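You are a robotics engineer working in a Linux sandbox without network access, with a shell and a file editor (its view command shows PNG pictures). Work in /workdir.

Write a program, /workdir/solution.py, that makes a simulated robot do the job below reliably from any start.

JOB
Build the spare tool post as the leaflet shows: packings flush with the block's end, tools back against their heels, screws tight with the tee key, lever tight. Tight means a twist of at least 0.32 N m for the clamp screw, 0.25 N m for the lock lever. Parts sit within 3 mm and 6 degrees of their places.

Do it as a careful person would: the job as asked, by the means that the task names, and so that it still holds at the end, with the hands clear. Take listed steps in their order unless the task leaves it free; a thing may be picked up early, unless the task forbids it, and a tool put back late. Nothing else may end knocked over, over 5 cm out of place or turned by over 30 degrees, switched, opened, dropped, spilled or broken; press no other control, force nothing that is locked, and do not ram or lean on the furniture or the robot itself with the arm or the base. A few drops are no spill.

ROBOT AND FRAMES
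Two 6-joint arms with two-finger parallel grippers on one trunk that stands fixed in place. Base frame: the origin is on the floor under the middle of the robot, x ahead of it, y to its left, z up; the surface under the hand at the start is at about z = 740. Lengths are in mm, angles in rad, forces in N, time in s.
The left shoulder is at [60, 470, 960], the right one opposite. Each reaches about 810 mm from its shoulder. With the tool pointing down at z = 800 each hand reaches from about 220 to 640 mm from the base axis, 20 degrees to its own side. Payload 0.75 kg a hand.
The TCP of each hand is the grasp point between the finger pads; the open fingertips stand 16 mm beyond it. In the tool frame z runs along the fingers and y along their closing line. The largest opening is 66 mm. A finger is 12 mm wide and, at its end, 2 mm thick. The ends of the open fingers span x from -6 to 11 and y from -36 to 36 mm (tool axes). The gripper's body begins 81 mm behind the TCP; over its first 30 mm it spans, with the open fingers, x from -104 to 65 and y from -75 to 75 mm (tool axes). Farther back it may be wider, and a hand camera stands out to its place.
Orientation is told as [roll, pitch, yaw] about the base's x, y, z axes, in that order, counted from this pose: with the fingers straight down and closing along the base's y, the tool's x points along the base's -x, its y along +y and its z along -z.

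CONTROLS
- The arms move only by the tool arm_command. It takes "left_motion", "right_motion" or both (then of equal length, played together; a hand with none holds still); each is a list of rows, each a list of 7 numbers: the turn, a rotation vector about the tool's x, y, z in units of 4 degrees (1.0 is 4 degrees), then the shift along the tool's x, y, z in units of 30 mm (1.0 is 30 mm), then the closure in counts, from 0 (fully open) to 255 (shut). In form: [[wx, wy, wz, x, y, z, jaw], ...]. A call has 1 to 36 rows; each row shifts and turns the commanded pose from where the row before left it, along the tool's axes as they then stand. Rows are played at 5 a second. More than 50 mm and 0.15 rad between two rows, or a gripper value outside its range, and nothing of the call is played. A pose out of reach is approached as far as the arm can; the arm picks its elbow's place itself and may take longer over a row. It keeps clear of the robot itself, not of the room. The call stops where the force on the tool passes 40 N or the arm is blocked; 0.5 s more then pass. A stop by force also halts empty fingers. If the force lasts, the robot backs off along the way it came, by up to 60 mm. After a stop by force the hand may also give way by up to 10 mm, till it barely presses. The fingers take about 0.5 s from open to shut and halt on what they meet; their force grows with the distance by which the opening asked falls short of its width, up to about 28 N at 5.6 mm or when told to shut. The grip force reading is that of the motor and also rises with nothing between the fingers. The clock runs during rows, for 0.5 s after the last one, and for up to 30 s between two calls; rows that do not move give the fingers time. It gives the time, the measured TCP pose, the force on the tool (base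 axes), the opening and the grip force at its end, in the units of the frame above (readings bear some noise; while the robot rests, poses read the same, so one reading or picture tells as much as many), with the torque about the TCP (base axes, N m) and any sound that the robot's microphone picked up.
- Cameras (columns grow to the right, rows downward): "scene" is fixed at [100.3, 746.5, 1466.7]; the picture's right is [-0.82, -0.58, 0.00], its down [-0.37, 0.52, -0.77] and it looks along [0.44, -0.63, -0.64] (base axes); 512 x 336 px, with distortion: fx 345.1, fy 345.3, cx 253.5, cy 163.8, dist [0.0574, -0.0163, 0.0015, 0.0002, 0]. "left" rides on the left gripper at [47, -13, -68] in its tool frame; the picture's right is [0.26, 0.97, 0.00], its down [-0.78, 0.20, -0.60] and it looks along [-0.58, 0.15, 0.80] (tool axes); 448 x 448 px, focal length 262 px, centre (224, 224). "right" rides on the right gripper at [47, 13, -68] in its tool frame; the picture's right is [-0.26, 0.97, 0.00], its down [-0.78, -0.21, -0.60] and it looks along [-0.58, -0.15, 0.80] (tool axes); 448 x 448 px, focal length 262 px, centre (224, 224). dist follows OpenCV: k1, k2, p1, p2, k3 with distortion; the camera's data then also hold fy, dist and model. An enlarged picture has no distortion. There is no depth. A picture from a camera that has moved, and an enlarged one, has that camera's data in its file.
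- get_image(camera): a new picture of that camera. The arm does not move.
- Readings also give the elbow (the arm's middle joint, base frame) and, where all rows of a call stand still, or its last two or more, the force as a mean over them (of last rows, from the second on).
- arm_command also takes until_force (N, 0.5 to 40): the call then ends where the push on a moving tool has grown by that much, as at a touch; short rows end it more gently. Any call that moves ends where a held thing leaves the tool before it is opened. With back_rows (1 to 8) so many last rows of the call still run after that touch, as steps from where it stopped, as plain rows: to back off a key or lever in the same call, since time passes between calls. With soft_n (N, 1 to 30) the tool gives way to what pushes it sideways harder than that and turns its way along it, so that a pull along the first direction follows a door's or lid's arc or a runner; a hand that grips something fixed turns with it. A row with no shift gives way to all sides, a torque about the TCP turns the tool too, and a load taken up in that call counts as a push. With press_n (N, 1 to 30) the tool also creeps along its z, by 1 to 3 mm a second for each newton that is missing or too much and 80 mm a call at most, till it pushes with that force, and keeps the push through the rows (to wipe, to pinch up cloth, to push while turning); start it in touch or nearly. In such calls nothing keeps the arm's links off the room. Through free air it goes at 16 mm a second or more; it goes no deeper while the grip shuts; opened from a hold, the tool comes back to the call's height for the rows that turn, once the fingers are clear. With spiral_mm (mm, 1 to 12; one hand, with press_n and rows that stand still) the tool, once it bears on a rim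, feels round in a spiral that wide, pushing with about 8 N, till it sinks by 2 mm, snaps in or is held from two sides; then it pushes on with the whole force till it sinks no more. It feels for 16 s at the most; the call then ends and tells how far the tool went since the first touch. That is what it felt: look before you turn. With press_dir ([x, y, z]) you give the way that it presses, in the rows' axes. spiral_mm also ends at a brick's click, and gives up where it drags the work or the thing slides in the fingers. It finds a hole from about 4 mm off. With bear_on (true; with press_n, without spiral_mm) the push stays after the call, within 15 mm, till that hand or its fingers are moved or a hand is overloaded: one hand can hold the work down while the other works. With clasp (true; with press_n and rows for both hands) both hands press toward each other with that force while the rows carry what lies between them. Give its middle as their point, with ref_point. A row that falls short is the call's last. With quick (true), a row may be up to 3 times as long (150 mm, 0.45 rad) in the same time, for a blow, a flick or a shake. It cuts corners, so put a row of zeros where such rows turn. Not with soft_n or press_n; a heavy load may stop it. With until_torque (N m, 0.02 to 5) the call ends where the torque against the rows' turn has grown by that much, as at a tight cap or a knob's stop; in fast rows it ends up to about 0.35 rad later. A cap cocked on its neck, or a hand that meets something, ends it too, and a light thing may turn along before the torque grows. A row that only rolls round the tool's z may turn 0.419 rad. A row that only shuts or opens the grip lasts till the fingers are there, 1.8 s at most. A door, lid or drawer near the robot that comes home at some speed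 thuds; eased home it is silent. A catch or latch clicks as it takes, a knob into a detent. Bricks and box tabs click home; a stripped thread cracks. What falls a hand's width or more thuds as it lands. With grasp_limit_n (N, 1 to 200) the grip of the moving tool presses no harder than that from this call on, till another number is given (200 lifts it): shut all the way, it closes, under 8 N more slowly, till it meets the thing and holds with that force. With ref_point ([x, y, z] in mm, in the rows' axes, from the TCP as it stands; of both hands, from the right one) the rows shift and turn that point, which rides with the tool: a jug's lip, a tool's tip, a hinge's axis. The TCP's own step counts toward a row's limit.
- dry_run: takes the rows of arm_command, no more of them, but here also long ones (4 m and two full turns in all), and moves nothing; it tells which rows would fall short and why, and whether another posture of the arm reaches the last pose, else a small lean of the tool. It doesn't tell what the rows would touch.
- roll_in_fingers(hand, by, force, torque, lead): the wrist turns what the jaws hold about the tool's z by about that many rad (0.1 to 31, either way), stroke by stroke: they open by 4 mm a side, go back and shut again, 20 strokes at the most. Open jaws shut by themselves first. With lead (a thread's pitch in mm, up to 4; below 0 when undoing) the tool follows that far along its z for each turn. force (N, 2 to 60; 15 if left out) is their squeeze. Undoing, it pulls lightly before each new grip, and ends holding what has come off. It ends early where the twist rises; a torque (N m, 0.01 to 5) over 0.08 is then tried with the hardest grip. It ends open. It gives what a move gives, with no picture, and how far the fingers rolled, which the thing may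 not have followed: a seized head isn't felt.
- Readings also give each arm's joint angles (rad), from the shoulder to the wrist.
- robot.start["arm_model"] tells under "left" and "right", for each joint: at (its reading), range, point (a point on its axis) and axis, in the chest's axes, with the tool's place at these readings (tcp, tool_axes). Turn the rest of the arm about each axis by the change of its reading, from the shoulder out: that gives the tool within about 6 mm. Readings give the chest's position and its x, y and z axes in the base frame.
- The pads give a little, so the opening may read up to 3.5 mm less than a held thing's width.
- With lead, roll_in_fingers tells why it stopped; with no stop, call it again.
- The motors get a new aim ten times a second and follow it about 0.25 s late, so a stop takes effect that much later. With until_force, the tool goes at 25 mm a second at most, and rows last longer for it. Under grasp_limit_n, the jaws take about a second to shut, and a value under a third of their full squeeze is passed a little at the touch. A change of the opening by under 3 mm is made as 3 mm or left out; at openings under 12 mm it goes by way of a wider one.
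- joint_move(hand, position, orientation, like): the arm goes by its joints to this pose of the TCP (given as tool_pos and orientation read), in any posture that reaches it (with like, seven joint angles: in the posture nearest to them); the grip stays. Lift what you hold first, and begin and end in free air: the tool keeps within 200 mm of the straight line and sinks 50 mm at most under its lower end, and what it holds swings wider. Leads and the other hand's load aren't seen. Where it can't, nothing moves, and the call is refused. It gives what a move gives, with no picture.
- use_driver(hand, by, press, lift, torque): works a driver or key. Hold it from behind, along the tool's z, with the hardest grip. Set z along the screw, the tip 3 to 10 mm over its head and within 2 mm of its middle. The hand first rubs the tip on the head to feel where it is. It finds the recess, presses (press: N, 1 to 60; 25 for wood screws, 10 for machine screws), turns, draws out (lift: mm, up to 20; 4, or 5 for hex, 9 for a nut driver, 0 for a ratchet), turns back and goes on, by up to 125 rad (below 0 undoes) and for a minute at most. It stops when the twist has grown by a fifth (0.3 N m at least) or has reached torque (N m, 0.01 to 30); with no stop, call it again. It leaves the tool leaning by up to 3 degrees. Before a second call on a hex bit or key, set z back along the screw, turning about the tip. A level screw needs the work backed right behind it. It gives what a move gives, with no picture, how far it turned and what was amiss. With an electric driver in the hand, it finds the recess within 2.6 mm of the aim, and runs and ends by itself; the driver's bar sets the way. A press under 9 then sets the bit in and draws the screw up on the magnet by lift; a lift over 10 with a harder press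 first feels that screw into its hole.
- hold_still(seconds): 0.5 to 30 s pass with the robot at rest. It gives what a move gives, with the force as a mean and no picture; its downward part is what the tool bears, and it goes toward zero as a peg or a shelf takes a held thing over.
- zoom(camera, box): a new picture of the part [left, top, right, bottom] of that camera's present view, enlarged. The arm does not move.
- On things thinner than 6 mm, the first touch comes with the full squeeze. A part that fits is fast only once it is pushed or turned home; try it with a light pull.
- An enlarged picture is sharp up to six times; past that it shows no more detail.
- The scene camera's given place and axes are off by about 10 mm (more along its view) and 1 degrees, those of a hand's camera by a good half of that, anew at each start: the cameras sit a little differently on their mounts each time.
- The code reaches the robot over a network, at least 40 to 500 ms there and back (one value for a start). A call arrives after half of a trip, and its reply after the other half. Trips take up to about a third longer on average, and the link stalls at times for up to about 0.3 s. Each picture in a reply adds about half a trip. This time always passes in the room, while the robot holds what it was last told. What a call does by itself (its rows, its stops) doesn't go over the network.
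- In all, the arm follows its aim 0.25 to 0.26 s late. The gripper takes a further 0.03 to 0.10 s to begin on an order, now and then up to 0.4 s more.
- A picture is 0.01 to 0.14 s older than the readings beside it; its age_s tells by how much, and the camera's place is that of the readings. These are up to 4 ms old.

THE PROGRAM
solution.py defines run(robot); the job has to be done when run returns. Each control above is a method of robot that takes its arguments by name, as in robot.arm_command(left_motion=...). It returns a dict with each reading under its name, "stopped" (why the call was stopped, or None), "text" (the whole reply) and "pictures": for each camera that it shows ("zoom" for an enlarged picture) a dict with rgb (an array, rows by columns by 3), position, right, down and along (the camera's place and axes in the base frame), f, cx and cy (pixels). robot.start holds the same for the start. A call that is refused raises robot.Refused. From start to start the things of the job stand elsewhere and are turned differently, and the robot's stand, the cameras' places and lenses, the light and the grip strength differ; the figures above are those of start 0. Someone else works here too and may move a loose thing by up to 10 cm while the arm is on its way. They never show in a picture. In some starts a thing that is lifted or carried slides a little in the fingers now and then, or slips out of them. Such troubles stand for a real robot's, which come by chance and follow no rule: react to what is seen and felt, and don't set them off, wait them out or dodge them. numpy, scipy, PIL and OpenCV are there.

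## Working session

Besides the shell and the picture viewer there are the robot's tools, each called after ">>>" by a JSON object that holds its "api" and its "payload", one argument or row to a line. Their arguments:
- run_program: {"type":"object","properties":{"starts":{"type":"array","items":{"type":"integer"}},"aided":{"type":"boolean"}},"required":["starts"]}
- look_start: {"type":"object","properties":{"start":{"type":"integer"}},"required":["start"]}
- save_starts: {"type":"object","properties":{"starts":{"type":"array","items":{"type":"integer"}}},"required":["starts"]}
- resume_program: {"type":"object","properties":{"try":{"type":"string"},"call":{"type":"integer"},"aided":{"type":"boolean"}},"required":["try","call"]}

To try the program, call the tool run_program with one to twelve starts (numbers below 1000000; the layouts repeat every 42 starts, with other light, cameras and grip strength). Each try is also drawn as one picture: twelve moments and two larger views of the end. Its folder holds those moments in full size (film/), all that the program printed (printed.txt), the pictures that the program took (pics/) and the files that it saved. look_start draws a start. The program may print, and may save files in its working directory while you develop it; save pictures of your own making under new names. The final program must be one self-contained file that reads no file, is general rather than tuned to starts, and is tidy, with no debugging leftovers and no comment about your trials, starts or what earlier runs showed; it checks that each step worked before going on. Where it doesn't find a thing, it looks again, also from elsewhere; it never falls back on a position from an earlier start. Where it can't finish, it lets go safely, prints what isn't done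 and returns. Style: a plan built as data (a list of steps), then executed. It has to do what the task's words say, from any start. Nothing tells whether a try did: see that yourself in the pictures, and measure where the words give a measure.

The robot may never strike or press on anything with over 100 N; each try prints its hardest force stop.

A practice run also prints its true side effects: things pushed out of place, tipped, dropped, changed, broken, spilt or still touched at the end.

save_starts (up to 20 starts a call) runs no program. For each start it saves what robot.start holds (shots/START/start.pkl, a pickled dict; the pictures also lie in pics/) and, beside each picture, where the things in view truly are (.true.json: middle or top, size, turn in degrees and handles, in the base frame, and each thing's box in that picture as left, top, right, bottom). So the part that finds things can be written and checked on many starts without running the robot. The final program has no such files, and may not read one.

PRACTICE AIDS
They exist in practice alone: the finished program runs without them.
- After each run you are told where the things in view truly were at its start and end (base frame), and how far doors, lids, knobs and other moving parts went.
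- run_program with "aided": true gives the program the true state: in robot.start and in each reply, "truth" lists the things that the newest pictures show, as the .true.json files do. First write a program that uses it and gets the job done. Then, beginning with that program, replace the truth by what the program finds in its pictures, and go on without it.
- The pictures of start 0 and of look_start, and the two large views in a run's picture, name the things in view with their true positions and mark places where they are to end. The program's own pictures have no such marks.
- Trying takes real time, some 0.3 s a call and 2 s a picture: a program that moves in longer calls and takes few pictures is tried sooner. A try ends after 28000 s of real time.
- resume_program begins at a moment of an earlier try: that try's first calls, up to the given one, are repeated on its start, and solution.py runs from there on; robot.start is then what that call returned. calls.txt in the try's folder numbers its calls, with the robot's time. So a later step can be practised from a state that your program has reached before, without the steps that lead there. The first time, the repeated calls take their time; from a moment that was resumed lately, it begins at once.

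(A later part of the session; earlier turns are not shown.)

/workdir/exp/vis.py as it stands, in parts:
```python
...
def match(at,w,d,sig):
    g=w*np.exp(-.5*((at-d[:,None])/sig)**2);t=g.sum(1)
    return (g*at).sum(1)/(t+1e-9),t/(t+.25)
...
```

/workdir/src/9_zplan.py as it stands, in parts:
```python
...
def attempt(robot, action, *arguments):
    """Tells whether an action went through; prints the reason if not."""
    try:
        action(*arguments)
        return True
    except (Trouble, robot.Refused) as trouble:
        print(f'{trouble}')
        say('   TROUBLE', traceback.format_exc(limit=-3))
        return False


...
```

>>> {"api": "run_program", "payload": {
  "starts": [0,1,2,7,10,11],
  "aided": true
}}

```text
start 0: the program ran to its end; ended at 584 s after 247 calls; force stops 1, the hardest at 40 N; side effects: tp block is still touched; picture: runs/058_start0/film.png
truly, at the start (base frame, mm): bronze pivot sleeve middle [442.0, 23.0, 764.0], turned 88.0 degrees; seating ring middle [723.0, 318.0, 744.0], turned 32.0 degrees; slotted tool block middle [529.0, 233.0, 761.0], turned 90.0 degrees; heeled packing middle [431.0, 447.0, 748.0], turned -113.0 degrees; green lathe tool middle [679.0, 426.0, 746.0], turned -100.0 degrees; heeled packing middle [402.0, 303.0, 748.0], turned 177.0 degrees; green lathe tool middle [540.0, 388.0, 746.0], turned -107.0 degrees; tall post collar middle [542.0, -382.0, 754.0], turned 34.0 degrees; brass thrust washer middle [659.0, -107.0, 762.0], turned -126.0 degrees; clamp screw middle [412.0, -49.0, 745.0], turned -64.0 degrees; clamp screw middle [546.0, -171.0, 745.0], turned -115.0 degrees; clamp screw middle [367.0, -268.0, 745.0], turned 87.0 degrees; clamp screw middle [370.0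, -354.0, 745.0], turned 96.0 degrees; lock lever middle [650.0, -264.0, 751.0], turned -16.0 degrees; screw block middle [450.0, -280.0, 751.0], turned -90.0 degrees; washer peg middle [659.0, -107.0, 752.0], turned -126.0 degrees
truly, at the end (base frame, mm): bronze pivot sleeve middle [560.0, 30.0, 818.0], turned 149.0 degrees; seating ring middle [560.0, 30.0, 798.0], turned -90.0 degrees; slotted tool block middle [560.0, 32.0, 851.0], turned 89.0 degrees; heeled packing middle [431.0, 447.0, 748.0], turned -113.0 degrees; green lathe tool middle [679.0, 426.0, 746.0], turned -100.0 degrees; heeled packing middle [402.0, 303.0, 748.0], turned 177.0 degrees; green lathe tool middle [540.0, 388.0, 746.0], turned -107.0 degrees; tall post collar middle [542.0, -382.0, 754.0], turned 34.0 degrees; brass thrust washer middle [659.0, -107.0, 762.0], turned -126.0 degrees; clamp screw middle [412.0, -49.0, 745.0], turned -64.0 degrees; clamp screw middle [546.0, -171.0, 745.0], turned -115.0 degrees; lock lever middle [650.0, -264.0, 751.0], turned -16.0 degrees; washer peg middle [659.0, -107.0, 752.0], turned -126.0 degrees; tool post leaflet middle [870.0, -11.0, 873.0], turned -92.0 degrees; screw block middle [450.0, -280.0, 751.0], turned -90.0 degrees; packing rest middle [450.0, 360.0, 747.0], turned -90.0 degrees
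the block does not go on
the left arm was stopped: stopped in row 5 (left hand): the arm was blocked; the commanded pose is now the measured one
the left arm was stopped: stopped in row 4 (left hand): the arm was blocked; the commanded pose is now the measured one
the left arm was stopped: stopped in row 4 (left hand): the arm was blocked; the commanded pose is now the measured one
the right arm does not get where it is sent
the left arm was stopped: stopped in row 6 (left hand): the force on the tool passed its limit at 40 N (the readings are from after the stop); the commanded pose is now the measured one
the left wrist would have to swing round
the left wrist would have to swing round
the right arm does not get where it is sent
the left wrist would have to swing round
the left wrist would have to swing round
the left wrist would have to swing round
the right arm does not get where it is sent
the left wrist would have to swing round
the left wrist would have to swing round
the left wrist would have to swing round
Not done: put the block on; put packing 1 in; put packing 2 in; put tool 1 in; put tool 2 in; run screw 1 down; run screw 2 down; run screw 3 down; run screw 4 down; check packing 1; check packing 2; check tool 1; check tool 2; look at the socket of screw 1; look at the socket of screw 2; look at the socket of screw 3; look at the socket of screw 4; tighten screw 1; tighten screw 2; tighten screw 3; tighten screw 4; put the key back; square the block; put the collar on; put the washer on; run the lever down; tighten the lever; take the hands away

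start 1: the program ran to its end; ended at 780 s after 365 calls; force stops 0; side effects: none; picture: runs/058_start1/film.png
truly, at the start (base frame, mm): bronze pivot sleeve middle [318.0, 27.0, 764.0], turned 170.0 degrees; seating ring middle [374.0, -84.0, 744.0], turned 79.0 degrees; slotted tool block middle [363.0, 148.0, 761.0], turned 24.0 degrees; heeled packing middle [421.0, 425.0, 748.0], turned 73.0 degrees; green lathe tool middle [731.0, 282.0, 746.0], turned -29.0 degrees; heeled packing middle [339.0, 325.0, 748.0], turned 136.0 degrees; green lathe tool middle [503.0, 311.0, 746.0], turned -60.0 degrees; tall post collar middle [328.0, -252.0, 754.0], turned 21.0 degrees; brass thrust washer middle [373.0, -180.0, 762.0], turned -55.0 degrees; clamp screw middle [504.0, -311.0, 745.0], turned -159.0 degrees; clamp screw middle [460.0, -343.0, 745.0], turned -81.0 degrees; clamp screw middle [345.0, -383.0, 745.0], turned 144.0 degrees; clamp screw middle [412.0, -492.0, 745.0], turned -95.0 degrees; lock lever middle [601.0, -270.0, 751.0], turned 164.0 degrees; packing rest middle [400.0, 310.0, 747.0], turned -90.0 degrees; washer peg middle [373.0, -180.0, 752.0], turned -55.0 degrees
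truly, at the end (base frame, mm): bronze pivot sleeve middle [510.0, -20.0, 818.0], turned 66.0 degrees; seating ring middle [510.0, -20.0, 798.0], turned -90.0 degrees; slotted tool block middle [510.0, -20.0, 823.0], turned 89.0 degrees; heeled packing middle [498.0, 1.0, 820.0], turned -90.0 degrees; heeled packing middle [523.0, -41.0, 820.0], turned 90.0 degrees; green lathe tool middle [516.0, 1.0, 823.0], turned -92.0 degrees; tall post collar middle [328.0, -252.0, 754.0], turned 21.0 degrees; brass thrust washer middle [373.0, -180.0, 762.0], turned -55.0 degrees; clamp screw middle [504.0, -311.0, 745.0], turned -159.0 degrees; clamp screw middle [460.0, -343.0, 745.0], turned -81.0 degrees; clamp screw middle [345.0, -383.0, 745.0], turned 144.0 degrees; clamp screw middle [412.0, -492.0, 745.0], turned -95.0 degrees; lock lever middle [601.0, -270.0, 751.0], turned 164.0 degrees; red tee key middle [520.0, -400.0, 799.0], turned -89.0 degrees; screw block middle [400.0, -330.0, 751.0], turned -90.0 degrees; key block middle [520.0, -400.0, 757.0], turned -89.0 degrees
no hand can get at the tool
no hand can get at the tool
no hand can get at the tool
no hand can get at the tool
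Not done: put tool 1 in; put tool 2 in; run screw 1 down; run screw 2 down; run screw 3 down; run screw 4 down; check packing 1; check packing 2; check tool 1; check tool 2; look at the socket of screw 1; look at the socket of screw 2; look at the socket of screw 3; look at the socket of screw 4; tighten screw 1; tighten screw 2; tighten screw 3; tighten screw 4; put the key back; square the block; put the collar on; put the washer on; run the lever down; tighten the lever; take the hands away

start 2: the program ran to its end; ended at 1327 s after 616 calls; force stops 2, the hardest at 46 N; side effects: none; picture: runs/058_start2/film.png
truly, at the start (base frame, mm): bronze pivot sleeve middle [280.0, 77.0, 764.0], turned -25.0 degrees; seating ring middle [418.0, 291.0, 744.0], turned 42.0 degrees; slotted tool block middle [311.0, 159.0, 761.0], turned -125.0 degrees; heeled packing middle [313.0, 408.0, 758.0], turned -132.0 degrees; green lathe tool middle [499.0, 500.0, 746.0], turned 163.0 degrees; heeled packing middle [270.0, 300.0, 748.0], turned 148.0 degrees; green lathe tool middle [510.0, 351.0, 746.0], turned 136.0 degrees; tall post collar middle [451.0, 201.0, 754.0], turned -41.0 degrees; brass thrust washer middle [383.0, -95.0, 762.0], turned -57.0 degrees; clamp screw middle [312.0, -7.0, 745.0], turned 110.0 degrees; clamp screw middle [433.0, -240.0, 745.0], turned -59.0 degrees; clamp screw middle [288.0, -202.0, 745.0], turned 133.0 degrees; clamp screw middle [269.0, -139.0, 745.0], turned 43.0 degrees; lock lever middle [555.0, -114.0, 751.0], turned -61.0 degrees; washer peg middle [383.0, -95.0, 752.0], turned -57.0 degrees; screw block middle [350.0, -230.0, 751.0], turned -90.0 degrees
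truly, at the end (base frame, mm): bronze pivot sleeve middle [460.0, 80.0, 818.0], turned 114.0 degrees; seating ring middle [460.0, 80.0, 798.0], turned -89.0 degrees; slotted tool block middle [460.0, 81.0, 823.0], turned -86.0 degrees; heeled packing middle [363.0, 150.0, 748.0], turned -5.0 degrees; green lathe tool middle [499.0, 500.0, 746.0], turned 163.0 degrees; heeled packing middle [474.0, 61.0, 820.0], turned 95.0 degrees; green lathe tool middle [463.0, 102.0, 818.0], turned 93.0 degrees; tall post collar middle [451.0, 201.0, 754.0], turned -41.0 degrees; brass thrust washer middle [383.0, -95.0, 762.0], turned -57.0 degrees; clamp screw middle [312.0, -7.0, 745.0], turned 110.0 degrees; clamp screw middle [433.0, -240.0, 745.0], turned -59.0 degrees; lock lever middle [555.0, -114.0, 751.0], turned -61.0 degrees; packing rest middle [299.0, 425.0, 747.0], turned -57.0 degrees; screw block middle [350.0, -230.0, 751.0], turned -90.0 degrees; red tee key middle [635.0, -302.0, 799.0], turned -97.0 degrees; key block middle [635.0, -302.0, 757.0], turned -97.0 degrees
the left arm was stopped: stopped in row 4 (left hand): the force on the tool passed its limit at 46 N (the readings are from after the stop); the commanded pose is now the measured one
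the packing does not go into its slot
the tool is not in the fingers
the left arm was stopped: stopped in row 5 (left hand): the force on the tool passed its limit at 40 N (the readings are from after the stop); the commanded pose is now the measured one
no hand can get at the tool
no hand can get at the tool
Not done: put tool 1 in; put tool 2 in; run screw 1 down; run screw 2 down; run screw 3 down; run screw 4 down; check packing 1; check packing 2; check tool 1; check tool 2; look at the socket of screw 1; look at the socket of screw 2; look at the socket of screw 3; look at the socket of screw 4; tighten screw 1; tighten screw 2; tighten screw 3; tighten screw 4; put the key back; square the block; put the collar on; put the washer on; run the lever down; tighten the lever; take the hands away

start 7: the program ran to its end; ended at 3172 s after 1369 calls; force stops 1, the hardest at 40 N; side effects: none; picture: runs/058_start7/film.png
truly, at the start (base frame, mm): bronze pivot sleeve middle [593.0, -220.0, 764.0], turned -105.0 degrees; seating ring middle [526.0, 167.0, 744.0], turned -57.0 degrees; slotted tool block middle [407.0, 139.0, 761.0], turned 87.0 degrees; heeled packing middle [452.0, 349.0, 748.0], turned 98.0 degrees; green lathe tool middle [658.0, 256.0, 746.0], turned 159.0 degrees; heeled packing middle [461.0, 255.0, 759.0], turned 42.0 degrees; green lathe tool middle [552.0, 327.0, 746.0], turned 4.0 degrees; tall post collar middle [476.0, -392.0, 754.0], turned 105.0 degrees; brass thrust washer middle [493.0, -314.0, 762.0], turned -60.0 degrees; clamp screw middle [326.0, -281.0, 745.0], turned 135.0 degrees; clamp screw middle [327.0, -215.0, 745.0], turned 168.0 degrees; clamp screw middle [399.0, -257.0, 745.0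], turned -71.0 degrees; clamp screw middle [327.0, -457.0, 745.0], turned -63.0 degrees; lock lever middle [590.0, -333.0, 762.0], turned -118.0 degrees; washer peg middle [493.0, -314.0, 752.0], turned -60.0 degrees; screw block middle [400.0, -380.0, 751.0], turned -90.0 degrees
truly, at the end (base frame, mm): bronze pivot sleeve middle [510.0, -70.0, 818.0], turned -161.0 degrees; seating ring middle [510.0, -70.0, 798.0], turned -92.0 degrees; slotted tool block middle [510.0, -70.0, 823.0], turned 89.0 degrees; heeled packing middle [524.0, -92.0, 820.0], turned 93.0 degrees; green lathe tool middle [508.0, -91.0, 823.0], turned 89.0 degrees; heeled packing middle [495.0, -49.0, 820.0], turned -89.0 degrees; green lathe tool middle [513.0, -49.0, 823.0], turned -89.0 degrees; tall post collar middle [476.0, -392.0, 754.0], turned 105.0 degrees; brass thrust washer middle [493.0, -314.0, 762.0], turned -60.0 degrees; clamp screw middle [525.0, -49.0, 844.0], turned -165.0 degrees; clamp screw middle [496.0, -91.0, 844.0], turned -94.0 degrees; clamp screw middle [497.0, -49.0, 844.0], turned -156.0 degrees; clamp screw middle [524.0, -91.0, 844.0], turned -82.0 degrees; lock lever middle [590.0, -333.0, 762.0], turned -118.0 degrees; screw block middle [400.0, -380.0, 751.0], turned -90.0 degrees; red tee key middle [597.0, -438.0, 799.0], turned -65.0 degrees
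no sleeve is found
the right arm was stopped: stopped in row 8 (right hand): the force on the tool passed its limit at 40 N (the readings are from after the stop); the commanded pose is now the measured one
the right arm was stopped: stopped in row 8 (right hand): the arm was blocked; the commanded pose is now the measured one
the right arm was stopped: stopped in row 8 (right hand): the arm was blocked; the commanded pose is now the measured one
the right arm was stopped: stopped in row 7 (right hand): the arm was blocked; the commanded pose is now the measured one
the right arm was stopped: stopped in row 6 (right hand): the arm was blocked; the commanded pose is now the measured one
the right arm was stopped: stopped in row 11 (right hand): the arm was blocked; the commanded pose is now the measured one
the right arm was stopped: stopped in row 18 (right hand): the arm was blocked; the commanded pose is now the measured one
no hand can get at the packing
no hand can get at the packing
no hand can get at the packing
no hand can get at the packing
Not done: check packing 1; check packing 2; check tool 1; check tool 2; look at the socket of screw 1; look at the socket of screw 2; look at the socket of screw 3; look at the socket of screw 4; tighten screw 1; tighten screw 2; tighten screw 3; tighten screw 4; put the key back; square the block; put the collar on; put the washer on; run the lever down; tighten the lever; take the hands away

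start 10: the program ran to its end; ended at 2495 s after 1094 calls; force stops 0; side effects: none; picture: runs/058_start10/film.png
truly, at the start (base frame, mm): bronze pivot sleeve middle [333.0, -15.0, 764.0], turned -115.0 degrees; seating ring middle [590.0, 133.0, 744.0], turned 29.0 degrees; slotted tool block middle [469.0, 221.0, 761.0], turned 24.0 degrees; heeled packing middle [281.0, 448.0, 748.0], turned 68.0 degrees; green lathe tool middle [478.0, 519.0, 746.0], turned 7.0 degrees; heeled packing middle [371.0, 395.0, 758.0], turned 107.0 degrees; green lathe tool middle [327.0, 238.0, 746.0], turned 98.0 degrees; tall post collar middle [595.0, 13.0, 754.0], turned -141.0 degrees; brass thrust washer middle [559.0, -164.0, 762.0], turned -61.0 degrees; clamp screw middle [356.0, -126.0, 745.0], turned -107.0 degrees; clamp screw middle [393.0, -179.0, 745.0], turned 176.0 degrees; clamp screw middle [475.0, -201.0, 745.0], turned -119.0 degrees; clamp screw middle [416.0, -309.0, 745.0], turned -149.0 degrees; lock lever middle [693.0, -170.0, 751.0], turned -102.0 degrees; screw block middle [350.0, -280.0, 751.0], turned -90.0 degrees; red tee key middle [537.0, -321.0, 799.0], turned -109.0 degrees
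truly, at the end (base frame, mm): bronze pivot sleeve middle [460.0, 30.0, 818.0], turned -20.0 degrees; seating ring middle [460.0, 29.0, 798.0], turned -93.0 degrees; slotted tool block middle [460.0, 29.0, 823.0], turned 87.0 degrees; heeled packing middle [472.0, 7.0, 820.0], turned 89.0 degrees; green lathe tool middle [456.0, 8.0, 823.0], turned 86.0 degrees; heeled packing middle [448.0, 51.0, 820.0], turned -93.0 degrees; green lathe tool middle [465.0, 51.0, 823.0], turned -94.0 degrees; tall post collar middle [392.0, 560.0, 754.0], turned 25.0 degrees; brass thrust washer middle [559.0, -164.0, 762.0], turned -61.0 degrees; clamp screw middle [447.0, 51.0, 844.0], turned 147.0 degrees; clamp screw middle [445.0, 9.0, 844.0], turned -64.0 degrees; clamp screw middle [475.0, 50.0, 844.0], turned 148.0 degrees; clamp screw middle [473.0, 8.0, 844.0], turned -43.0 degrees; lock lever middle [693.0, -170.0, 751.0], turned -102.0 degrees; packing rest middle [331.0, 386.0, 747.0], turned -71.0 degrees; red tee key middle [537.0, -321.0, 799.0], turned -109.0 degrees
the key is not where it was
the key is not where it was
the key is not where it was
the key is not in the fingers
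Not done: tighten screw 1; tighten screw 2; tighten screw 3; tighten screw 4; put the key back; square the block; put the collar on; put the washer on; run the lever down; tighten the lever; take the hands away

start 11: the program ran to its end; ended at 2599 s after 1180 calls; force stops 1, the hardest at 40 N; side effects: none; picture: runs/058_start11/film.png
truly, at the start (base frame, mm): bronze pivot sleeve middle [366.0, 102.0, 764.0], turned 80.0 degrees; seating ring middle [229.0, 233.0, 744.0], turned 55.0 degrees; slotted tool block middle [453.0, 166.0, 761.0], turned -178.0 degrees; heeled packing middle [236.0, 391.0, 748.0], turned 167.0 degrees; green lathe tool middle [343.0, 497.0, 746.0], turned -58.0 degrees; heeled packing middle [310.0, 252.0, 748.0], turned 169.0 degrees; green lathe tool middle [587.0, 338.0, 746.0], turned -72.0 degrees; tall post collar middle [306.0, 128.0, 754.0], turned -59.0 degrees; brass thrust washer middle [311.0, -124.0, 762.0], turned -116.0 degrees; clamp screw middle [233.0, -125.0, 745.0], turned -77.0 degrees; clamp screw middle [222.0, -249.0, 745.0], turned -170.0 degrees; clamp screw middle [363.0, -353.0, 745.0], turned -124.0 degrees; clamp screw middle [242.0, -368.0, 745.0], turned 96.0 degrees; lock lever middle [536.0, -223.0, 751.0], turned -161.0 degrees; washer peg middle [311.0, -124.0, 752.0], turned -116.0 degrees; screw block middle [300.0, -280.0, 751.0], turned -90.0 degrees
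truly, at the end (base frame, mm): bronze pivot sleeve middle [410.0, 30.0, 818.0], turned 101.0 degrees; seating ring middle [410.0, 30.0, 798.0], turned -88.0 degrees; slotted tool block middle [410.0, 31.0, 823.0], turned 94.0 degrees; heeled packing middle [428.0, 11.0, 820.0], turned 95.0 degrees; green lathe tool middle [412.0, 10.0, 823.0], turned 94.0 degrees; heeled packing middle [396.0, 52.0, 820.0], turned -83.0 degrees; green lathe tool middle [413.0, 53.0, 823.0], turned -87.0 degrees; tall post collar middle [306.0, 128.0, 754.0], turned -59.0 degrees; brass thrust washer middle [311.0, -124.0, 762.0], turned -116.0 degrees; clamp screw middle [395.0, 51.0, 844.0], turned -121.0 degrees; clamp screw middle [398.0, 9.0, 844.0], turned -39.0 degrees; clamp screw middle [423.0, 53.0, 844.0], turned 107.0 degrees; clamp screw middle [426.0, 11.0, 844.0], turned -29.0 degrees; lock lever middle [536.0, -223.0, 751.0], turned -161.0 degrees; red tee key middle [527.0, -367.0, 799.0], turned -57.0 degrees; packing rest middle [300.0, 360.0, 747.0], turned -90.0 degrees
the ring is not where it was
the left arm was stopped: stopped in row 9 (left hand): the force on the tool passed its limit at 40 N (the readings are from after the stop); the commanded pose is now the measured one
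the tool does not go into its slot
no hand can get at the packing
no hand can get at the packing
no hand can get at the packing
no hand can get at the packing
Not done: check packing 2; check tool 1; check tool 2; look at the socket of screw 1; look at the socket of screw 2; look at the socket of screw 3; look at the socket of screw 4; tighten screw 1; tighten screw 2; tighten screw 3; tighten screw 4; put the key back; square the block; put the collar on; put the washer on; run the lever down; tighten the lever; take the hands away
```

```bash
cd /workdir && for s in 0 1; do ./L 058_start$s | grep -v 'File\|\^\^\|raise\|Traceback' | cut -c1-220 | head -75; done; cat tmp/s.py | head -30
```

```text
/workdir/runs/058_start0
 0 0s ##### calibrate the arms on the slide
 44 114s == kept 0
 44 114s ##### find the parts
 74 169s == kept 1
 74 169s ##### bring the parts within reach
 74 169s == kept 2
 74 169s ##### put the sleeve on
 78 208s inspect sleeve True [437.8 24.4 739.4 | -0.3 -0.4 0.0] (rot [-0.24 -0.18 0.01] mm [-0.83 0.15 -0.02])
 86 230s take sleeve left skew 0 moved (rot [-0.35 0.11 -0.05] mm [ 1.65 -3.73 0.44]) opening 16.9 of 18 tilt 68 score 0.57
 92 251s hover sleeve 99.7 [-0.24 -1.72 -0.17] [ 3.39 -3.46 -7.32] left [-0.35 0.47 -0.4 ]
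 95 253s hover sleeve 99.7 [ 0.21 0.37 -0.16] [-0.31 0.46 -0.4 ] left [-0.31 0.46 -0.4 ]
 96 257s entry [-0.47 0.07 -0.16] [-1.0, 1.6, -1.0]
 100 264s seated (rot [ 1.68 0.08 -0. ] mm [0.9 0.68 0.63]) [-0.7, -0.9, -0.2]
 104 270s released (rot [-0. -0.05 -0. ] mm [0.89 0.25 1.02]) ([560.0, 30.0, 818.0], 148.0, 0)
 104 270s == kept 3
 104 270s ##### put the ring on
 109 286s inspect ring True [718.2 320.7 740.0 | 0.2 0.2 123.1] (rot [-0.32 0.06 1.44] mm [ 0.38 0.15 -0.15])
 118 308s take ring left skew 0 moved (rot [ 0.15 0.43 -1.1 ] mm [-0.4 -0.16 0.43]) opening 53.0 of 54 tilt 37 score 0.87
 124 324s set_down [409.6 558.0 740.0 | 0.0 0.0 90.0]
 128 333s inspect ring True [408.8 554.1 738.8 | 0.6 0.3 90.1] (rot [-0.3 0.59 0.13] mm [-0.8 -3.9 -1.19])
 136 354s take ring left skew 0 moved (rot [ 0.1 -0.24 0.08] mm [-0.75 -0.91 -0.01]) opening 53.4 of 54 tilt 45 score 0.85
 146 378s hover ring 100.7 [-0.35 0.03 -0.59] [-2.25 -1.7 -6.89] left [-2.21 0.2 -3.07]
 147 380s entry [-0.94 -1.23 0.11] [-1.7, 1.2, -2.5]
 155 394s hover ring 51 [ 0.16 -0.01 -0.16] [-0.59 0.11 -2.01] left [-0.22 0.51 -0.07]
 156 397s entry [ 0.02 -0.25 0.72] [-3.6, 3.6, -2.8]
 160 402s seated (rot [-0.09 -0.03 -0.24] mm [-0.4 -0.8 0.82]) [-0.4, -1.0, -0.4]
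 164 408s released (rot [ 0.35 -0.02 -0.42] mm [-0.08 -0.39 -0.04]) ([560.0, 30.0, 798.0], -90.0, 0)
 164 408s == kept 4
 164 408s ##### put the block on
 168 422s inspect block True [524.2 234.3 739.8 | 0.6 -0.2 -179.9] (rot [-0.54 0.32 -0.07] mm [-0.19 -0.61 -0.36])
 177 442s take block left skew 0 moved (rot [ 0.34 -0.37 -0.11] mm [-1.16 -0.55 0.66]) opening 55.9 of 56 tilt 60 score 0.79
 187 467s hover block 96 [-0.1 0.58 -0.56] [-1.57 -0.87 -6.54] left [-0.28 -0.49 -0.77]
 188 469s entry [-0.46 0.1 -0.51] [1.2, -0.2, -8.0]
 196 483s hover block 44 [-0.13 0.04 -0.08] [-1.66 1. -4.65] left [-0.34 -0.03 0.04]
 197 486s entry [-1.1 1.09 -7.86] [1.0, -1.1, -4.5]
 205 497s hover block 44 [-0.45 0.27 -0.44] [ 0.45 -0.35 0.18] left [ 0.45 -0.35 0.18]
 206 500s entry [-1.33 1.06 -9.39] [2.2, -3.7, -7.7]
 218 520s hover block 44 [-0.12 0.52 0.01] [-0.46 -1.39 -0.8 ] left [-0.85 1.03 -3.58]
 219 523s entry [ -1.78 1.85 -10.37] [5.1, -7.6, -8.8]
 226 533s hover block 44 [-0.33 -0.56 -0.37] [ 0.15 -0.36 0.32] left [ 0.15 -0.36 0.32]
 227 536s entry [-0.47 1.44 -9.24] [5.1, -8.5, -9.4]
 234 546s hover block 44 [ 0.4 -0.02 0.19] [ 0.15 -0.17 0.94] left [ 0.15 -0.17 0.94]
 235 550s entry [ -3.07 1.89 -17.83] [2.6, -3.2, -8.6]
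 action(*arguments)
 thread_on(cell, kind, cell.all(base)[0], height, hovers)
<run_path>.Trouble: the block does not go on

 237 553s !! arm_command stopped in row 5 (left hand): the arm was blocked; the commanded pose is now the measured one
 try: _follow(self,path,*a,**k)
 self.send()
<run_path>.Stop: the left arm was stopped: stopped in row 5 (left hand): the arm was blocked; the commanded pose is now the measured one

 238 555s !! arm_command stopped in row 4 (left hand): the arm was blocked; the commanded pose is now the measured one
 try: _follow(self,path,*a,**k)
 self.send()
<run_path>.Stop: the left arm was stopped: stopped in row 4 (left hand): the arm was blocked; the commanded pose is now the measured one

 239 556s !! arm_command stopped in row 4 (left hand): the arm was blocked; the commanded pose is now the measured one
 try: _follow(self,path,*a,**k)
 self.send()
<run_path>.Stop: the left arm was stopped: stopped in row 4 (left hand): the arm was blocked; the commanded pose is now the measured one

 return arm.follow(way)
 try: _follow(self,path,*a,**k)
<run_path>.Trouble: the right arm does not get where it is sent

 245 576s !! arm_command stopped in row 6 (left hand): the force on the tool passed its limit at 40 N (the readings are from after the stop); the commanded pose is now the measured one
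 try: _follow(self,path,*a,**k)
 self.send()
<run_path>.Stop: the left arm was stopped: stopped in row 6 (left hand): the force on the tool passed its limit at 40 N (the readings are from after the stop); the commanded pose is now the measured one

 try: _follow(self,path,*a,**k)
 self.trace(path)
<run_path>.Trouble: the left wrist would have to swing round
/workdir/runs/058_start11
 0 0s ##### calibrate the arms on the slide
 44 100s == kept 0
 44 100s ##### find the parts
 74 147s == kept 1
 74 147s ##### bring the parts within reach
 74 147s == kept 2
 74 147s ##### put the sleeve on
 78 185s inspect sleeve True [364.2 100.6 738.6 | -0.2 -0.2 0.0] (rot [-0.14 -0.2 0.03] mm [-0.3 -1.15 -1.41])
 86 206s take sleeve left skew 0 moved (rot [-0.24 0.29 -0.04] mm [-0.33 -0.43 1.36]) opening 17.2 of 18 tilt 53 score 0.62
 96 225s hover sleeve 99.7 [0.78 0.41 0.17] [ 0.58 -0.81 -5.44] left [ 0.5 0.15 -1.08]
 97 227s entry [ 0.31 -0.74 1.78] [1.6, -1.0, -3.0]
 101 235s seated (rot [ 0.03 -0.2 -0.16] mm [ 0.4 -0.1 0.92]) [-3.2, 3.8, 2.2]
 105 239s released (rot [-0.08 -0.15 -0. ] mm [ 0.36 -0.9 1.29]) ([410.0, 30.0, 818.0], 96.0, 0)
 105 239s == kept 3
 105 239s ##### put the ring on
 109 247s inspect ring True [228.1 234.2 739.5 | 0.6 -0.3 144.5] (rot [-0.4 0.62 -6.43] mm [ 0.58 0.5 -1.02])
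 try: r=f(*a,**k)
 close_on(cell, arm, thing, stance.choice(a, g), g, stance.skew)
<run_path>.Trouble: the ring is not where it was

 120 280s inspect ring False [228.1 234.2 739.5 | 0.6 -0.3 144.5] (rot [0. 0. 0.] mm [0. 0. 0.])
 154 359s inspect ring True [251.4 138.7 739.4 | 0.2 -0.5 141.7] (rot [0.09 0.47 1.99] mm [ 0.28 0.22 -0.77])
 161 378s take ring left skew 0 moved (rot [-0.24 -0.96 0.22] mm [0.26 1. 1.05]) opening 53.2 of 54 tilt 29 score 0.75
 168 398s hover ring 100.7 [ 0.12 0.07 -0.12] [ -1.05 -0.46 -10.93] left [ 0.33 0.34 -0.07]
 169 401s entry [-0.57 -1.14 1.41] [1.0, -1.4, -1.9]
 175 409s hover ring 51 [-1.44 -0.21 0.55] [-0.49 0.22 -1.64] left [-0.34 -0.01 -0.22]
 176 412s entry [ 0.03 0.46 -8.19] [-0.3, -2.1, 7.4]
 189 429s hover ring 51 [0.48 0.58 0.34] [-0.25 -0.04 -2.71] left [ 0.98 -0.48 2.16]
 190 432s entry [ 0.02 0.13 -0.21] [-1.6, 3.7, -2.8]
 194 436s seated (rot [-0.25 -0.36 0.79] mm [-0.08 0.81 0.13]) [0.7, -2.0, 0.1]
 198 440s released (rot [ 0.59 -0.08 0.24] mm [-0.34 1.03 -0.12]) ([410.0, 30.0, 798.0], -89.0, 0)
 198 440s == kept 4
 198 440s ##### put the block on
 202 450s inspect block True [452.0 165.1 740.1 | 0.3 -0.5 92.0] (rot [ 0.38 0.52 -0.69] mm [-0.51 -0.66 0.31])
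 210 465s take block left skew 0 moved (rot [-0.68 -0.08 0.03] mm [ 0.09 -0.43 0.56]) opening 51.9 of 52 tilt 37 score 0.80
 222 493s hover block 96 [-0.47 -0.05 -0.09] [ 0.99 0.23 -5.86] left [-0.84 -0.42 -0.2 ]
 223 496s entry [ 0.32 -0.25 0.96] [2.4, -1.7, -7.0]
 228 504s hover block 44 [ 0.34 -0.36 0.66] [ 1.69 -0.62 0.26] left [ 0.09 0.52 -0.95]
 229 506s entry [ 1.02 -1.04 1.13] [0.3, -0.8, -8.5]
 233 511s seated (rot [0.28 0.09 0.49] mm [-0.82 0.42 1.74]) [-0.6, 2.8, -7.2]
 237 516s released (rot [-0.07 0.02 0.6 ] mm [-0.39 0.58 1.17]) ([410.0, 30.0, 823.0], 91.0, 0)
 237 516s == kept 5
 237 516s ##### put packing 1 in
 241 523s inspect packing True [310.0 251.7 739.2 | 1.9 -1.1 -101.1] (rot [-2.02 -0.55 -1.93] mm [ 0.12 -0.77 -1.37])
 250 544s take packing left skew 0 moved (rot [0.67 0.64 0.28] mm [-0.35 -1.15 -0.19]) opening 11.2 of 12 tilt 23 score 0.79
 255 561s beside packing [ 1.51 -1.14 0.47] [ 2.09 -9.41 -6.74]
 263 571s beside packing [0.23 0.44 0.13] [-0.95 0.71 -1. ]
 268 578s inside (rot [0.27 0.52 0.15] mm [ 0.1 1.16 -0.66])
 277 597s off packing 0 [0.04 0.28 0.13] [0.78 0.18 0.23] (91.0, 0, [[-11.6, 21.2]])
 277 597s == kept 6
 277 597s ##### put packing 2 in
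 281 605s inspect packing True [236.6 391.4 739.1 | 0.8 -1.8 -103.6] (rot [-0.74 1.26 0.64] mm [ 0.24 0.28 -2.54])
 289 622s take packing left skew 0 moved (rot [0.16 0.79 0.25] mm [-0.39 -0.64 -0.78]) opening 5.9 of 7 tilt 30 score 0.79
 295 637s set_down [421.6 375.0 740.0 | 0.0 0.0 30.0]
 299 648s inspect packing True [421.8 371.4 739.2 | -0.4 -0.1 29.5] (rot [-0.28 -0.32 -0.54] mm [ 0.21 -3.59 -0.79])
 306 666s take packing left skew 0 moved (rot [-0.59 0.11 -0.05] mm [-0.23 1.13 0.67]) opening 10.9 of 12 tilt 15 score 0.93
 312 686s beside packing [ 0.71 0.58 -0.22] [-0.91 11.01 -4.34]
 320 697s beside packing [ 0.55 -0.11 0.04] [ 0.12 0.45 -1.84]
 325 703s inside (rot [-0.42 1.06 -7.85] mm [-3.41 -7.75 2.85])
 332 712s beside packing [ 0.11 -0.78 -1.98] [-0.1 1.69 0.83]
 335 714s beside packing [-0.25 -0.35 0.04] [0.16 0.21 0.37]
 338 717s inside (rot [0.19 0.43 1.34] mm [1.68 1.26 0.19])
 350 744s off packing 1 [ 0.03 0.09 -0.03] [19.56 0.69 0.49] (94.0, 0, [[-12.6, 20.9], [-6.5, -21.6]])
 365 773s off packing 1 [ 0.19 0.67 -0.13] [0.06 1.69 0.56] (94.0, 0, [[-11.6, 20.9], [13.6, -21.0]])
 365 773s == kept 7
 365 773s ##### put tool 1 in
 370 786s inspect tool True [587.6 335.7 739.5 | 0.9 -0.4 18.1] (rot [ 1. -0.07 0.64] mm [ 0.25 -0.04 -1.18])
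 382 808s take tool left skew 0 moved (rot [1.39 0.09 0.08] mm [ 2.22 1.34 -1.19]) opening 11.2 of 12 tilt 24 score 0.81
 386 815s beside tool [ 1.45 -1.05 -0.02] [ 4.82 -9.32 -4.07]
 394 825s beside tool [-0.68 0.05 -0.04] [ 0.2 -0.4 0.01]
 397 828s inside (rot [1.42 0.66 1.22] mm [-0.88 10.79 -5.57])
 401 832s beside tool [ 1.32 -0.63 -0.18] [-0.07 -4.03 -0.1 ]
 405 837s inside (rot [ 0.14 -1.87 -2.62] mm [-0.86 -4. 3.01])
 409 841s beside tool [-0.65 -1.63 -2.39] [ 0.61 -5.09 2.86]
# usage: s.py run tag|calls... : montage of views with their last fits per kind
exec(open('/workdir/tmp/g.py').read())
import os
run=sys.argv[1];L=load(run+'*');sel=[]
for a in sys.argv[2:]:
    if a.isdigit(): sel+=[l for l in L if l['call']==int(a)]
    elif '-' in a and a[0].isdigit(): x,y=map(int,a.split('-'));sel+=[l for l in L if x<=l['call']<=y]
    else: sel+=[l for l in L if l['tag']==a]
ims=[];sc=float(os.environ.get('S',1))
for l in sel:
    last={}
    for f in l['fits']: last[f[0]]=f
    v=mk(l);items=[(SHAPES[k],v.camera@inv(f[5])@f[1]) for k,f in last.items() if k]
    ims.append(draw(v,[] if os.environ.get('N') else items,sc,float(os.environ.get('GM',.7))))
mont(ims,min(len(ims),int(os.environ.get('C',3))),'tmp/m.png',[f"{l['call']} {l['side']} {l['tag']}" for l in sel])
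```

```bash
cd /workdir && cat > L <<'EOF'
#!/bin/bash
# L runprefix [from_call [to_call]]
d=$(ls -d /workdir/runs/* | tail -1); [ -n "$1" ] && d=$(ls -d /workdir/runs/$1 /workdir/runs/$1_* 2>/dev/null | tail -1); echo $d
python - "$d/log.txt" "${2:-0}" "${3:-999999}" <<'PY'
import sys,re,os
a,b=int(sys.argv[2]),int(sys.argv[3]);n=0;tb=[]
for l in open(sys.argv[1]):
    l=re.sub(r'np.float64\(([-0-9.e]*)\)',r'\1',l.rstrip());m=re.match(r'\s*(\d+)\s+\d+s',l)
    if m: n=int(m[1])
    if not a<=n<=b: continue
    if not m:
        f=re.search(r'line \d+, in (\S+)',l)
        if f and f[1] not in('g','_f','attempt'): tb.append(f[1])
        if re.match(r'\S*(Trouble|Stop|Slip|Error|Refused)\S*:',l): print('   TB',','.join(tb),l.replace('<run_path>.','')[:110]);tb=[]
        continue
    if ' gauge [[' in l and not os.environ.get('A') or '== kept' in l or 'TROUBLE Traceback' in l: continue
    l=re.sub(r'\s+',' ',l).replace('[ ','[').replace(' ]',']').replace('; the commanded pose is now the measured one','').replace(' (the readings are from after the stop)','')
    print(l[:int(os.environ.get('W',170))])
PY
EOF
sed -i 's/traceback.format_exc(limit=-3)/traceback.format_exc()/' src/9_zplan.py; sed -i "s/L=load(run+'\*')/L=load(run if 'start' in run else run+'*')/" tmp/s.py; ls runs/058_start0 runs/058_start0/film | head -50 | tr '\n' ' '
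```

```text
runs/058_start0: calls.txt film film.png log.pkl log.txt moves.pkl pics printed.txt solution.py state_0.pkl state_1.pkl state_2.pkl state_3.pkl state_4.pkl  runs/058_start0/film: 00_0s.png 01_25s.png 02_51s.png 03_74s.png 04_103s.png 05_137s.png 06_204s.png 07_257s.png 08_319s.png 09_383s.png 10_476s.png 11_584s.png 
```

View /workdir/runs/058_start0/film.png

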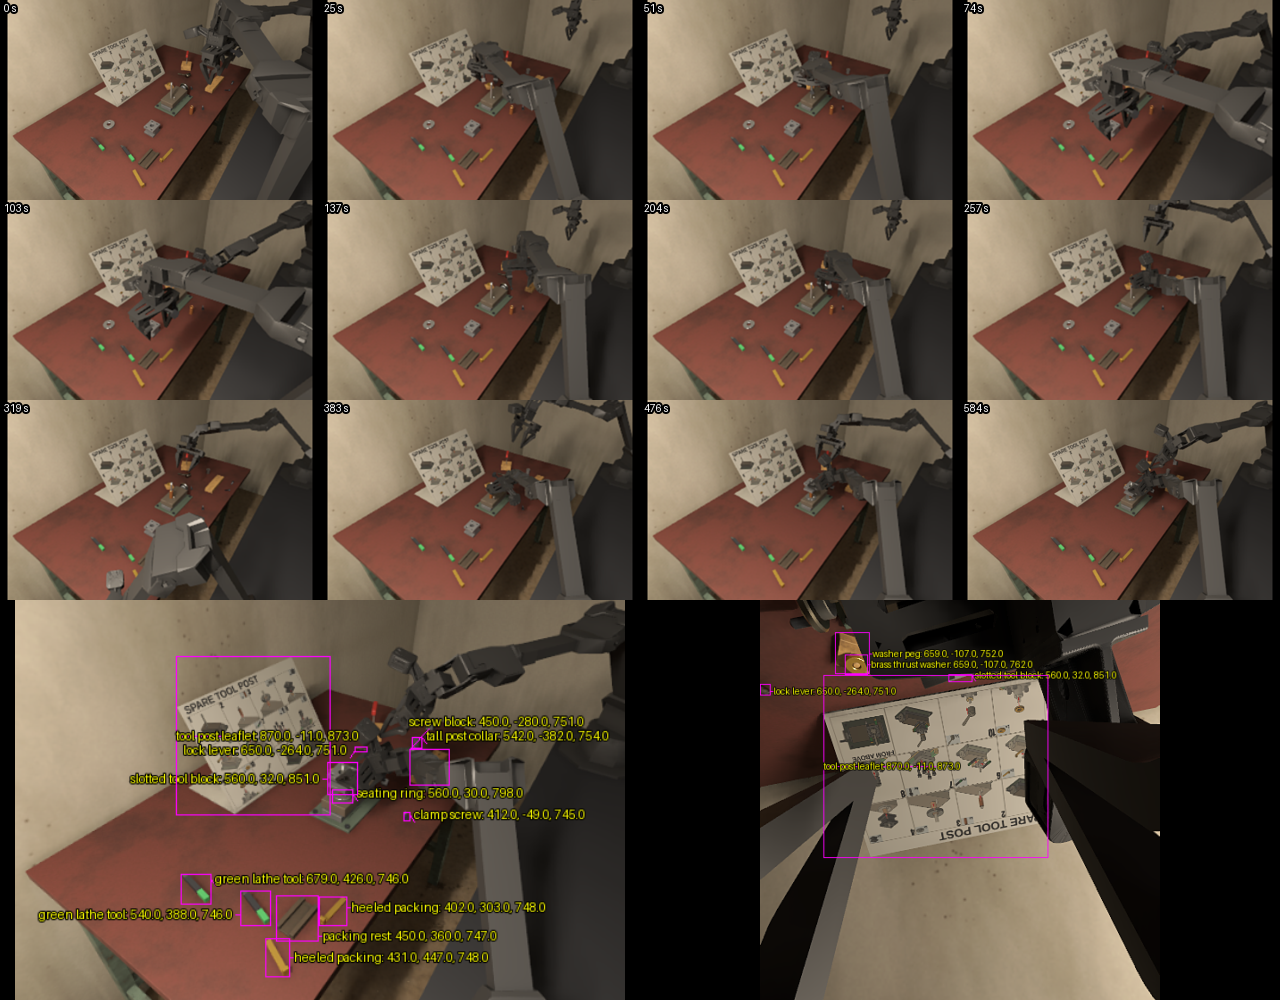

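```bash
cd /workdir && python tmp/s.py 058_start0 190-206 && cat tmp/mv.py && python tmp/mv.py 058_start0 186 236 | cut -c1-200 | tail -32
```

```text
exec(open('/workdir/tmp/g.py').read())
M=pickle.load(open(glob.glob(f'/workdir/runs/{sys.argv[1]}*/moves.pkl')[0],'rb'))
a,b=map(int,sys.argv[2:4])
for m in M:
    if a<=m['call']<=b:
        s=m['side'];g=gap(forward(s,m['path'][-1]),forward(s,m['q']))
        print(m['call'],s[0],m['tag'],len(m['path']),'dq',((m['path'][-1]-m['q0'])*1000).round().astype(int),'short',((m['path'][-1]-m['q'])*1000).round().astype(int),'mm',g[3:].round(1),'lead',(m['lead']*1000).round().astype(int),'F',m['W'][3:])
197 l  4 dq [ -2  15  15 -25 -18  37] short [-2  8  6  3 -8  7] mm [-0.6  1.1 -7.7] lead [  0 -15  15 -11  -2   9] F [ 1.  -1.1 -4.5]
198 l  1 dq [ -2 -16   1  27   1 -29] short [ -2 -14  -3  10   3 -12] mm [1.1 0.1 9.1] lead [  0 -15  15 -11  -2   9] F [  2.7  -2.5 -12.4]
199 l  1 dq [  0 -14   0   0   5  -2] short [ -1 -12   1   0   3   0] mm [0.6 0.3 7.5] lead [ -1 -18  14  -8  -1   6] F [  1.7  -2.6 -11.2]
200 l  1 dq [  0 -11   0   0   5   0] short [ -1 -10   1   4  -1  -3] mm [ 0.4 -0.   5.5] lead [ -1 -21  14  -8  -1   6] F [ 1.4 -1.3 -9.8]
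201 l  1 dq [ 0 -9  0  1  2 -1] short [ 1 -7  2 -8 -1  2] mm [ 0.3 -0.7  5. ] lead [ -1 -24  14  -7  -1   6] F [  4.3  -5.2 -10. ]
202 l  1 dq [ 0 -7  0 -3 -1 -3] short [ 0 -6  0  4  0 -1] mm [-0.  -0.3  3.2] lead [ -1 -25  14  -9  -1   7] F [  5.1  -6.3 -10.2]
203 l  1 dq [ 0 -6  0  4  0  0] short [ 0 -4  0 -1 -1  0] mm [ 0.1 -0.6  2.8] lead [ -1 -27  14  -8  -1   6] F [  5.9  -7.8 -10.5]
206 l  4 dq [ -4  15  12 -19 -23  32] short [ 0 13  3  0 -3  9] mm [-1.   0.9 -9.3] lead [ -1 -28  14  -8  -1   6] F [ 2.2 -3.7 -7.7]
207 l  1 dq [  0 -11   0  21   6 -21] short [ -2 -10   2   0   0  -4] mm [0.9 0.5 5.7] lead [ -1 -28  14  -8  -1   6] F [  1.4  -2.  -10.8]
208 l  1 dq [ 0 -8  0 -4  4 -3] short [ 0 -7  1  2 -2 -1] mm [ 0.2 -0.5  3.8] lead [ -1 -30  14  -9  -1   5] F [  4.1  -6.5 -10.5]
209 l  1 dq [ 0 -6  0  1 -1 -1] short [ 0 -5  1  7  1 -5] mm [-0.6 -0.1  2.1] lead [ -1 -32  14  -8  -2   5] F [  6.2  -9.9 -11.4]
210 l  1 dq [ 0 -5  0  9  1 -6] short [ 0 -4  1 -4 -2  1] mm [ 0.3 -0.4  2.4] lead [ -1 -33  14  -6  -1   4] F [  3.2  -3.6 -11.7]
211 l  1 dq [ 0 -3  0 -2 -1 -1] short [ 0 -2  0  5 -2 -4] mm [-0.4 -0.5  0.6] lead [ -1 -34  14  -7  -2   4] F [  4.4  -5.7 -10.6]
214 l  1 dq [ 0  0  0  4 -6  0] short [ 0  2  0  3 -1  0] mm [-0.3  0.1 -1.9] lead [ -1 -35  14  -6  -2   3] F [  4.   -5.3 -10.5]
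215 l  1 dq [ 0  3  0  2 -1  1] short [ 0  4 -1 -8  1  6] mm [ 0.4  0.1 -1.1] lead [ -1 -35  14  -5  -3   3] F [  2.4  -2.9 -10.5]
216 l  1 dq [ 0  3  0 -7  0  5] short [ 0  3  1 -5 -1  6] mm [-0.1 -0.1 -2. ] lead [ -1 -34  14  -7  -2   5] F [  4.4  -5.5 -10. ]
217 l  1 dq [ 0  4  0 -2 -1  3] short [ 0  4  0 -3 -4 10] mm [ 0.  -0.6 -2.1] lead [ -1 -33  14  -8  -2   6] F [ -1.5   1.  -10.4]
218 l  1 dq [ 0  4  0 -3 -4  9] short [ 0  4  0  8  1 -6] mm [-0.6  0.8 -3.5] lead [ -1 -32  14  -9  -3   9] F [  7.7 -10.4  -9.3]
219 l  6 dq [ 0 28 -6 -1  0 12] short [ 1 14  4 -1  0  2] mm [ -1.4   1.3 -10.3] lead [ -1 -31  14  -7  -3   7] F [ 5.1 -7.6 -8.8]
220 l  1 dq [  0 -10   0  24   8 -31] short [ 0 -9  0  5  2 -4] mm [-0.  -0.1  5. ] lead [ -1 -31  14  -7  -3   7] F [ 10.5 -15.  -11.2]
221 l  1 dq [ 0 -9  0  6  1 -8] short [ 0 -8  0  2  3 -3] mm [ 0.  -0.1  4.8] lead [ -1 -33  14  -6  -2   6] F [  9.1 -13.3 -11.6]
222 l  1 dq [ 0 -8  0  4  2 -5] short [ 0 -7  0 -3 -2  2] mm [ 0.6 -0.7  4.7] lead [ -1 -35  14  -6  -2   5] F [  6.3 -10.  -11.1]
223 l  1 dq [ 0 -7  0 -4 -1  1] short [ 0 -6  0 -2  2  1] mm [0.3 0.1 3.7] lead [ -1 -37  14  -7  -2   6] F [  7.   -9.4 -11.7]
224 l  1 dq [ 0 -6  0 -1  2  0] short [ 0 -4 -1  7 -1 -8] mm [-0.4 -0.7  2.3] lead [ -1 -38  14  -7  -2   6] F [  9.4 -13.5 -12.4]
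227 l  4 dq [  0  15  19 -45 -18  56] short [ 0 16  0 -8  1  6] mm [-0.3  0.9 -9.3] lead [ -1 -39  14  -5  -2   4] F [ 5.1 -8.5 -9.4]
228 l  1 dq [  0 -10   0  12   7 -22] short [-1 -8 -1 -1 -2  0] mm [ 1.1 -0.5  5.4] lead [ -1 -39  14  -5  -2   4] F [  5.5  -8.7 -12.7]
229 l  1 dq [ 0 -7  0 -7 -1  2] short [ 0 -6  0  5  0 -3] mm [-0.2 -0.5  3.3] lead [ -1 -41  14  -5  -2   4] F [ 10.3 -15.5 -12.2]
230 l  1 dq [ 0 -6  0  5 -1 -2] short [ 0 -4  0  1  0 -2] mm [ 0.  -0.4  2.9] lead [ -1 -43  14  -4  -3   3] F [ 10.3 -14.3 -13.5]
231 l  1 dq [ 0 -5  0  2 -1 -3] short [ 0 -4  1 -1  0  2] mm [ 0.1 -0.3  2.6] lead [ -1 -44  14  -4  -2   3] F [  9.8 -14.1 -12.7]
232 l  1 dq [ 0 -4  0  0 -1  0] short [  2  -3   0 -12   5   9] mm [ 0.3 -0.3  3.3] lead [ -1 -45  14  -4  -3   3] F [  9.2 -14.5 -13. ]
235 l  4 dq [  2  24  -7 -14   2  18] short [ 2 26  4 -2 -1  9] mm [ -2.4   1.2 -17.7] lead [ -1 -46  14  -6  -1   4] F [ 2.6 -3.2 -8.6]
236 l  1 dq [  0   0   0  29   5 -30] short [ 0  2  0 -1  2  4] mm [-0.1  0.4 -0.9] lead [ -1 -46  14  -6  -1   4] F [  5.8  -8.3 -11.8]
```

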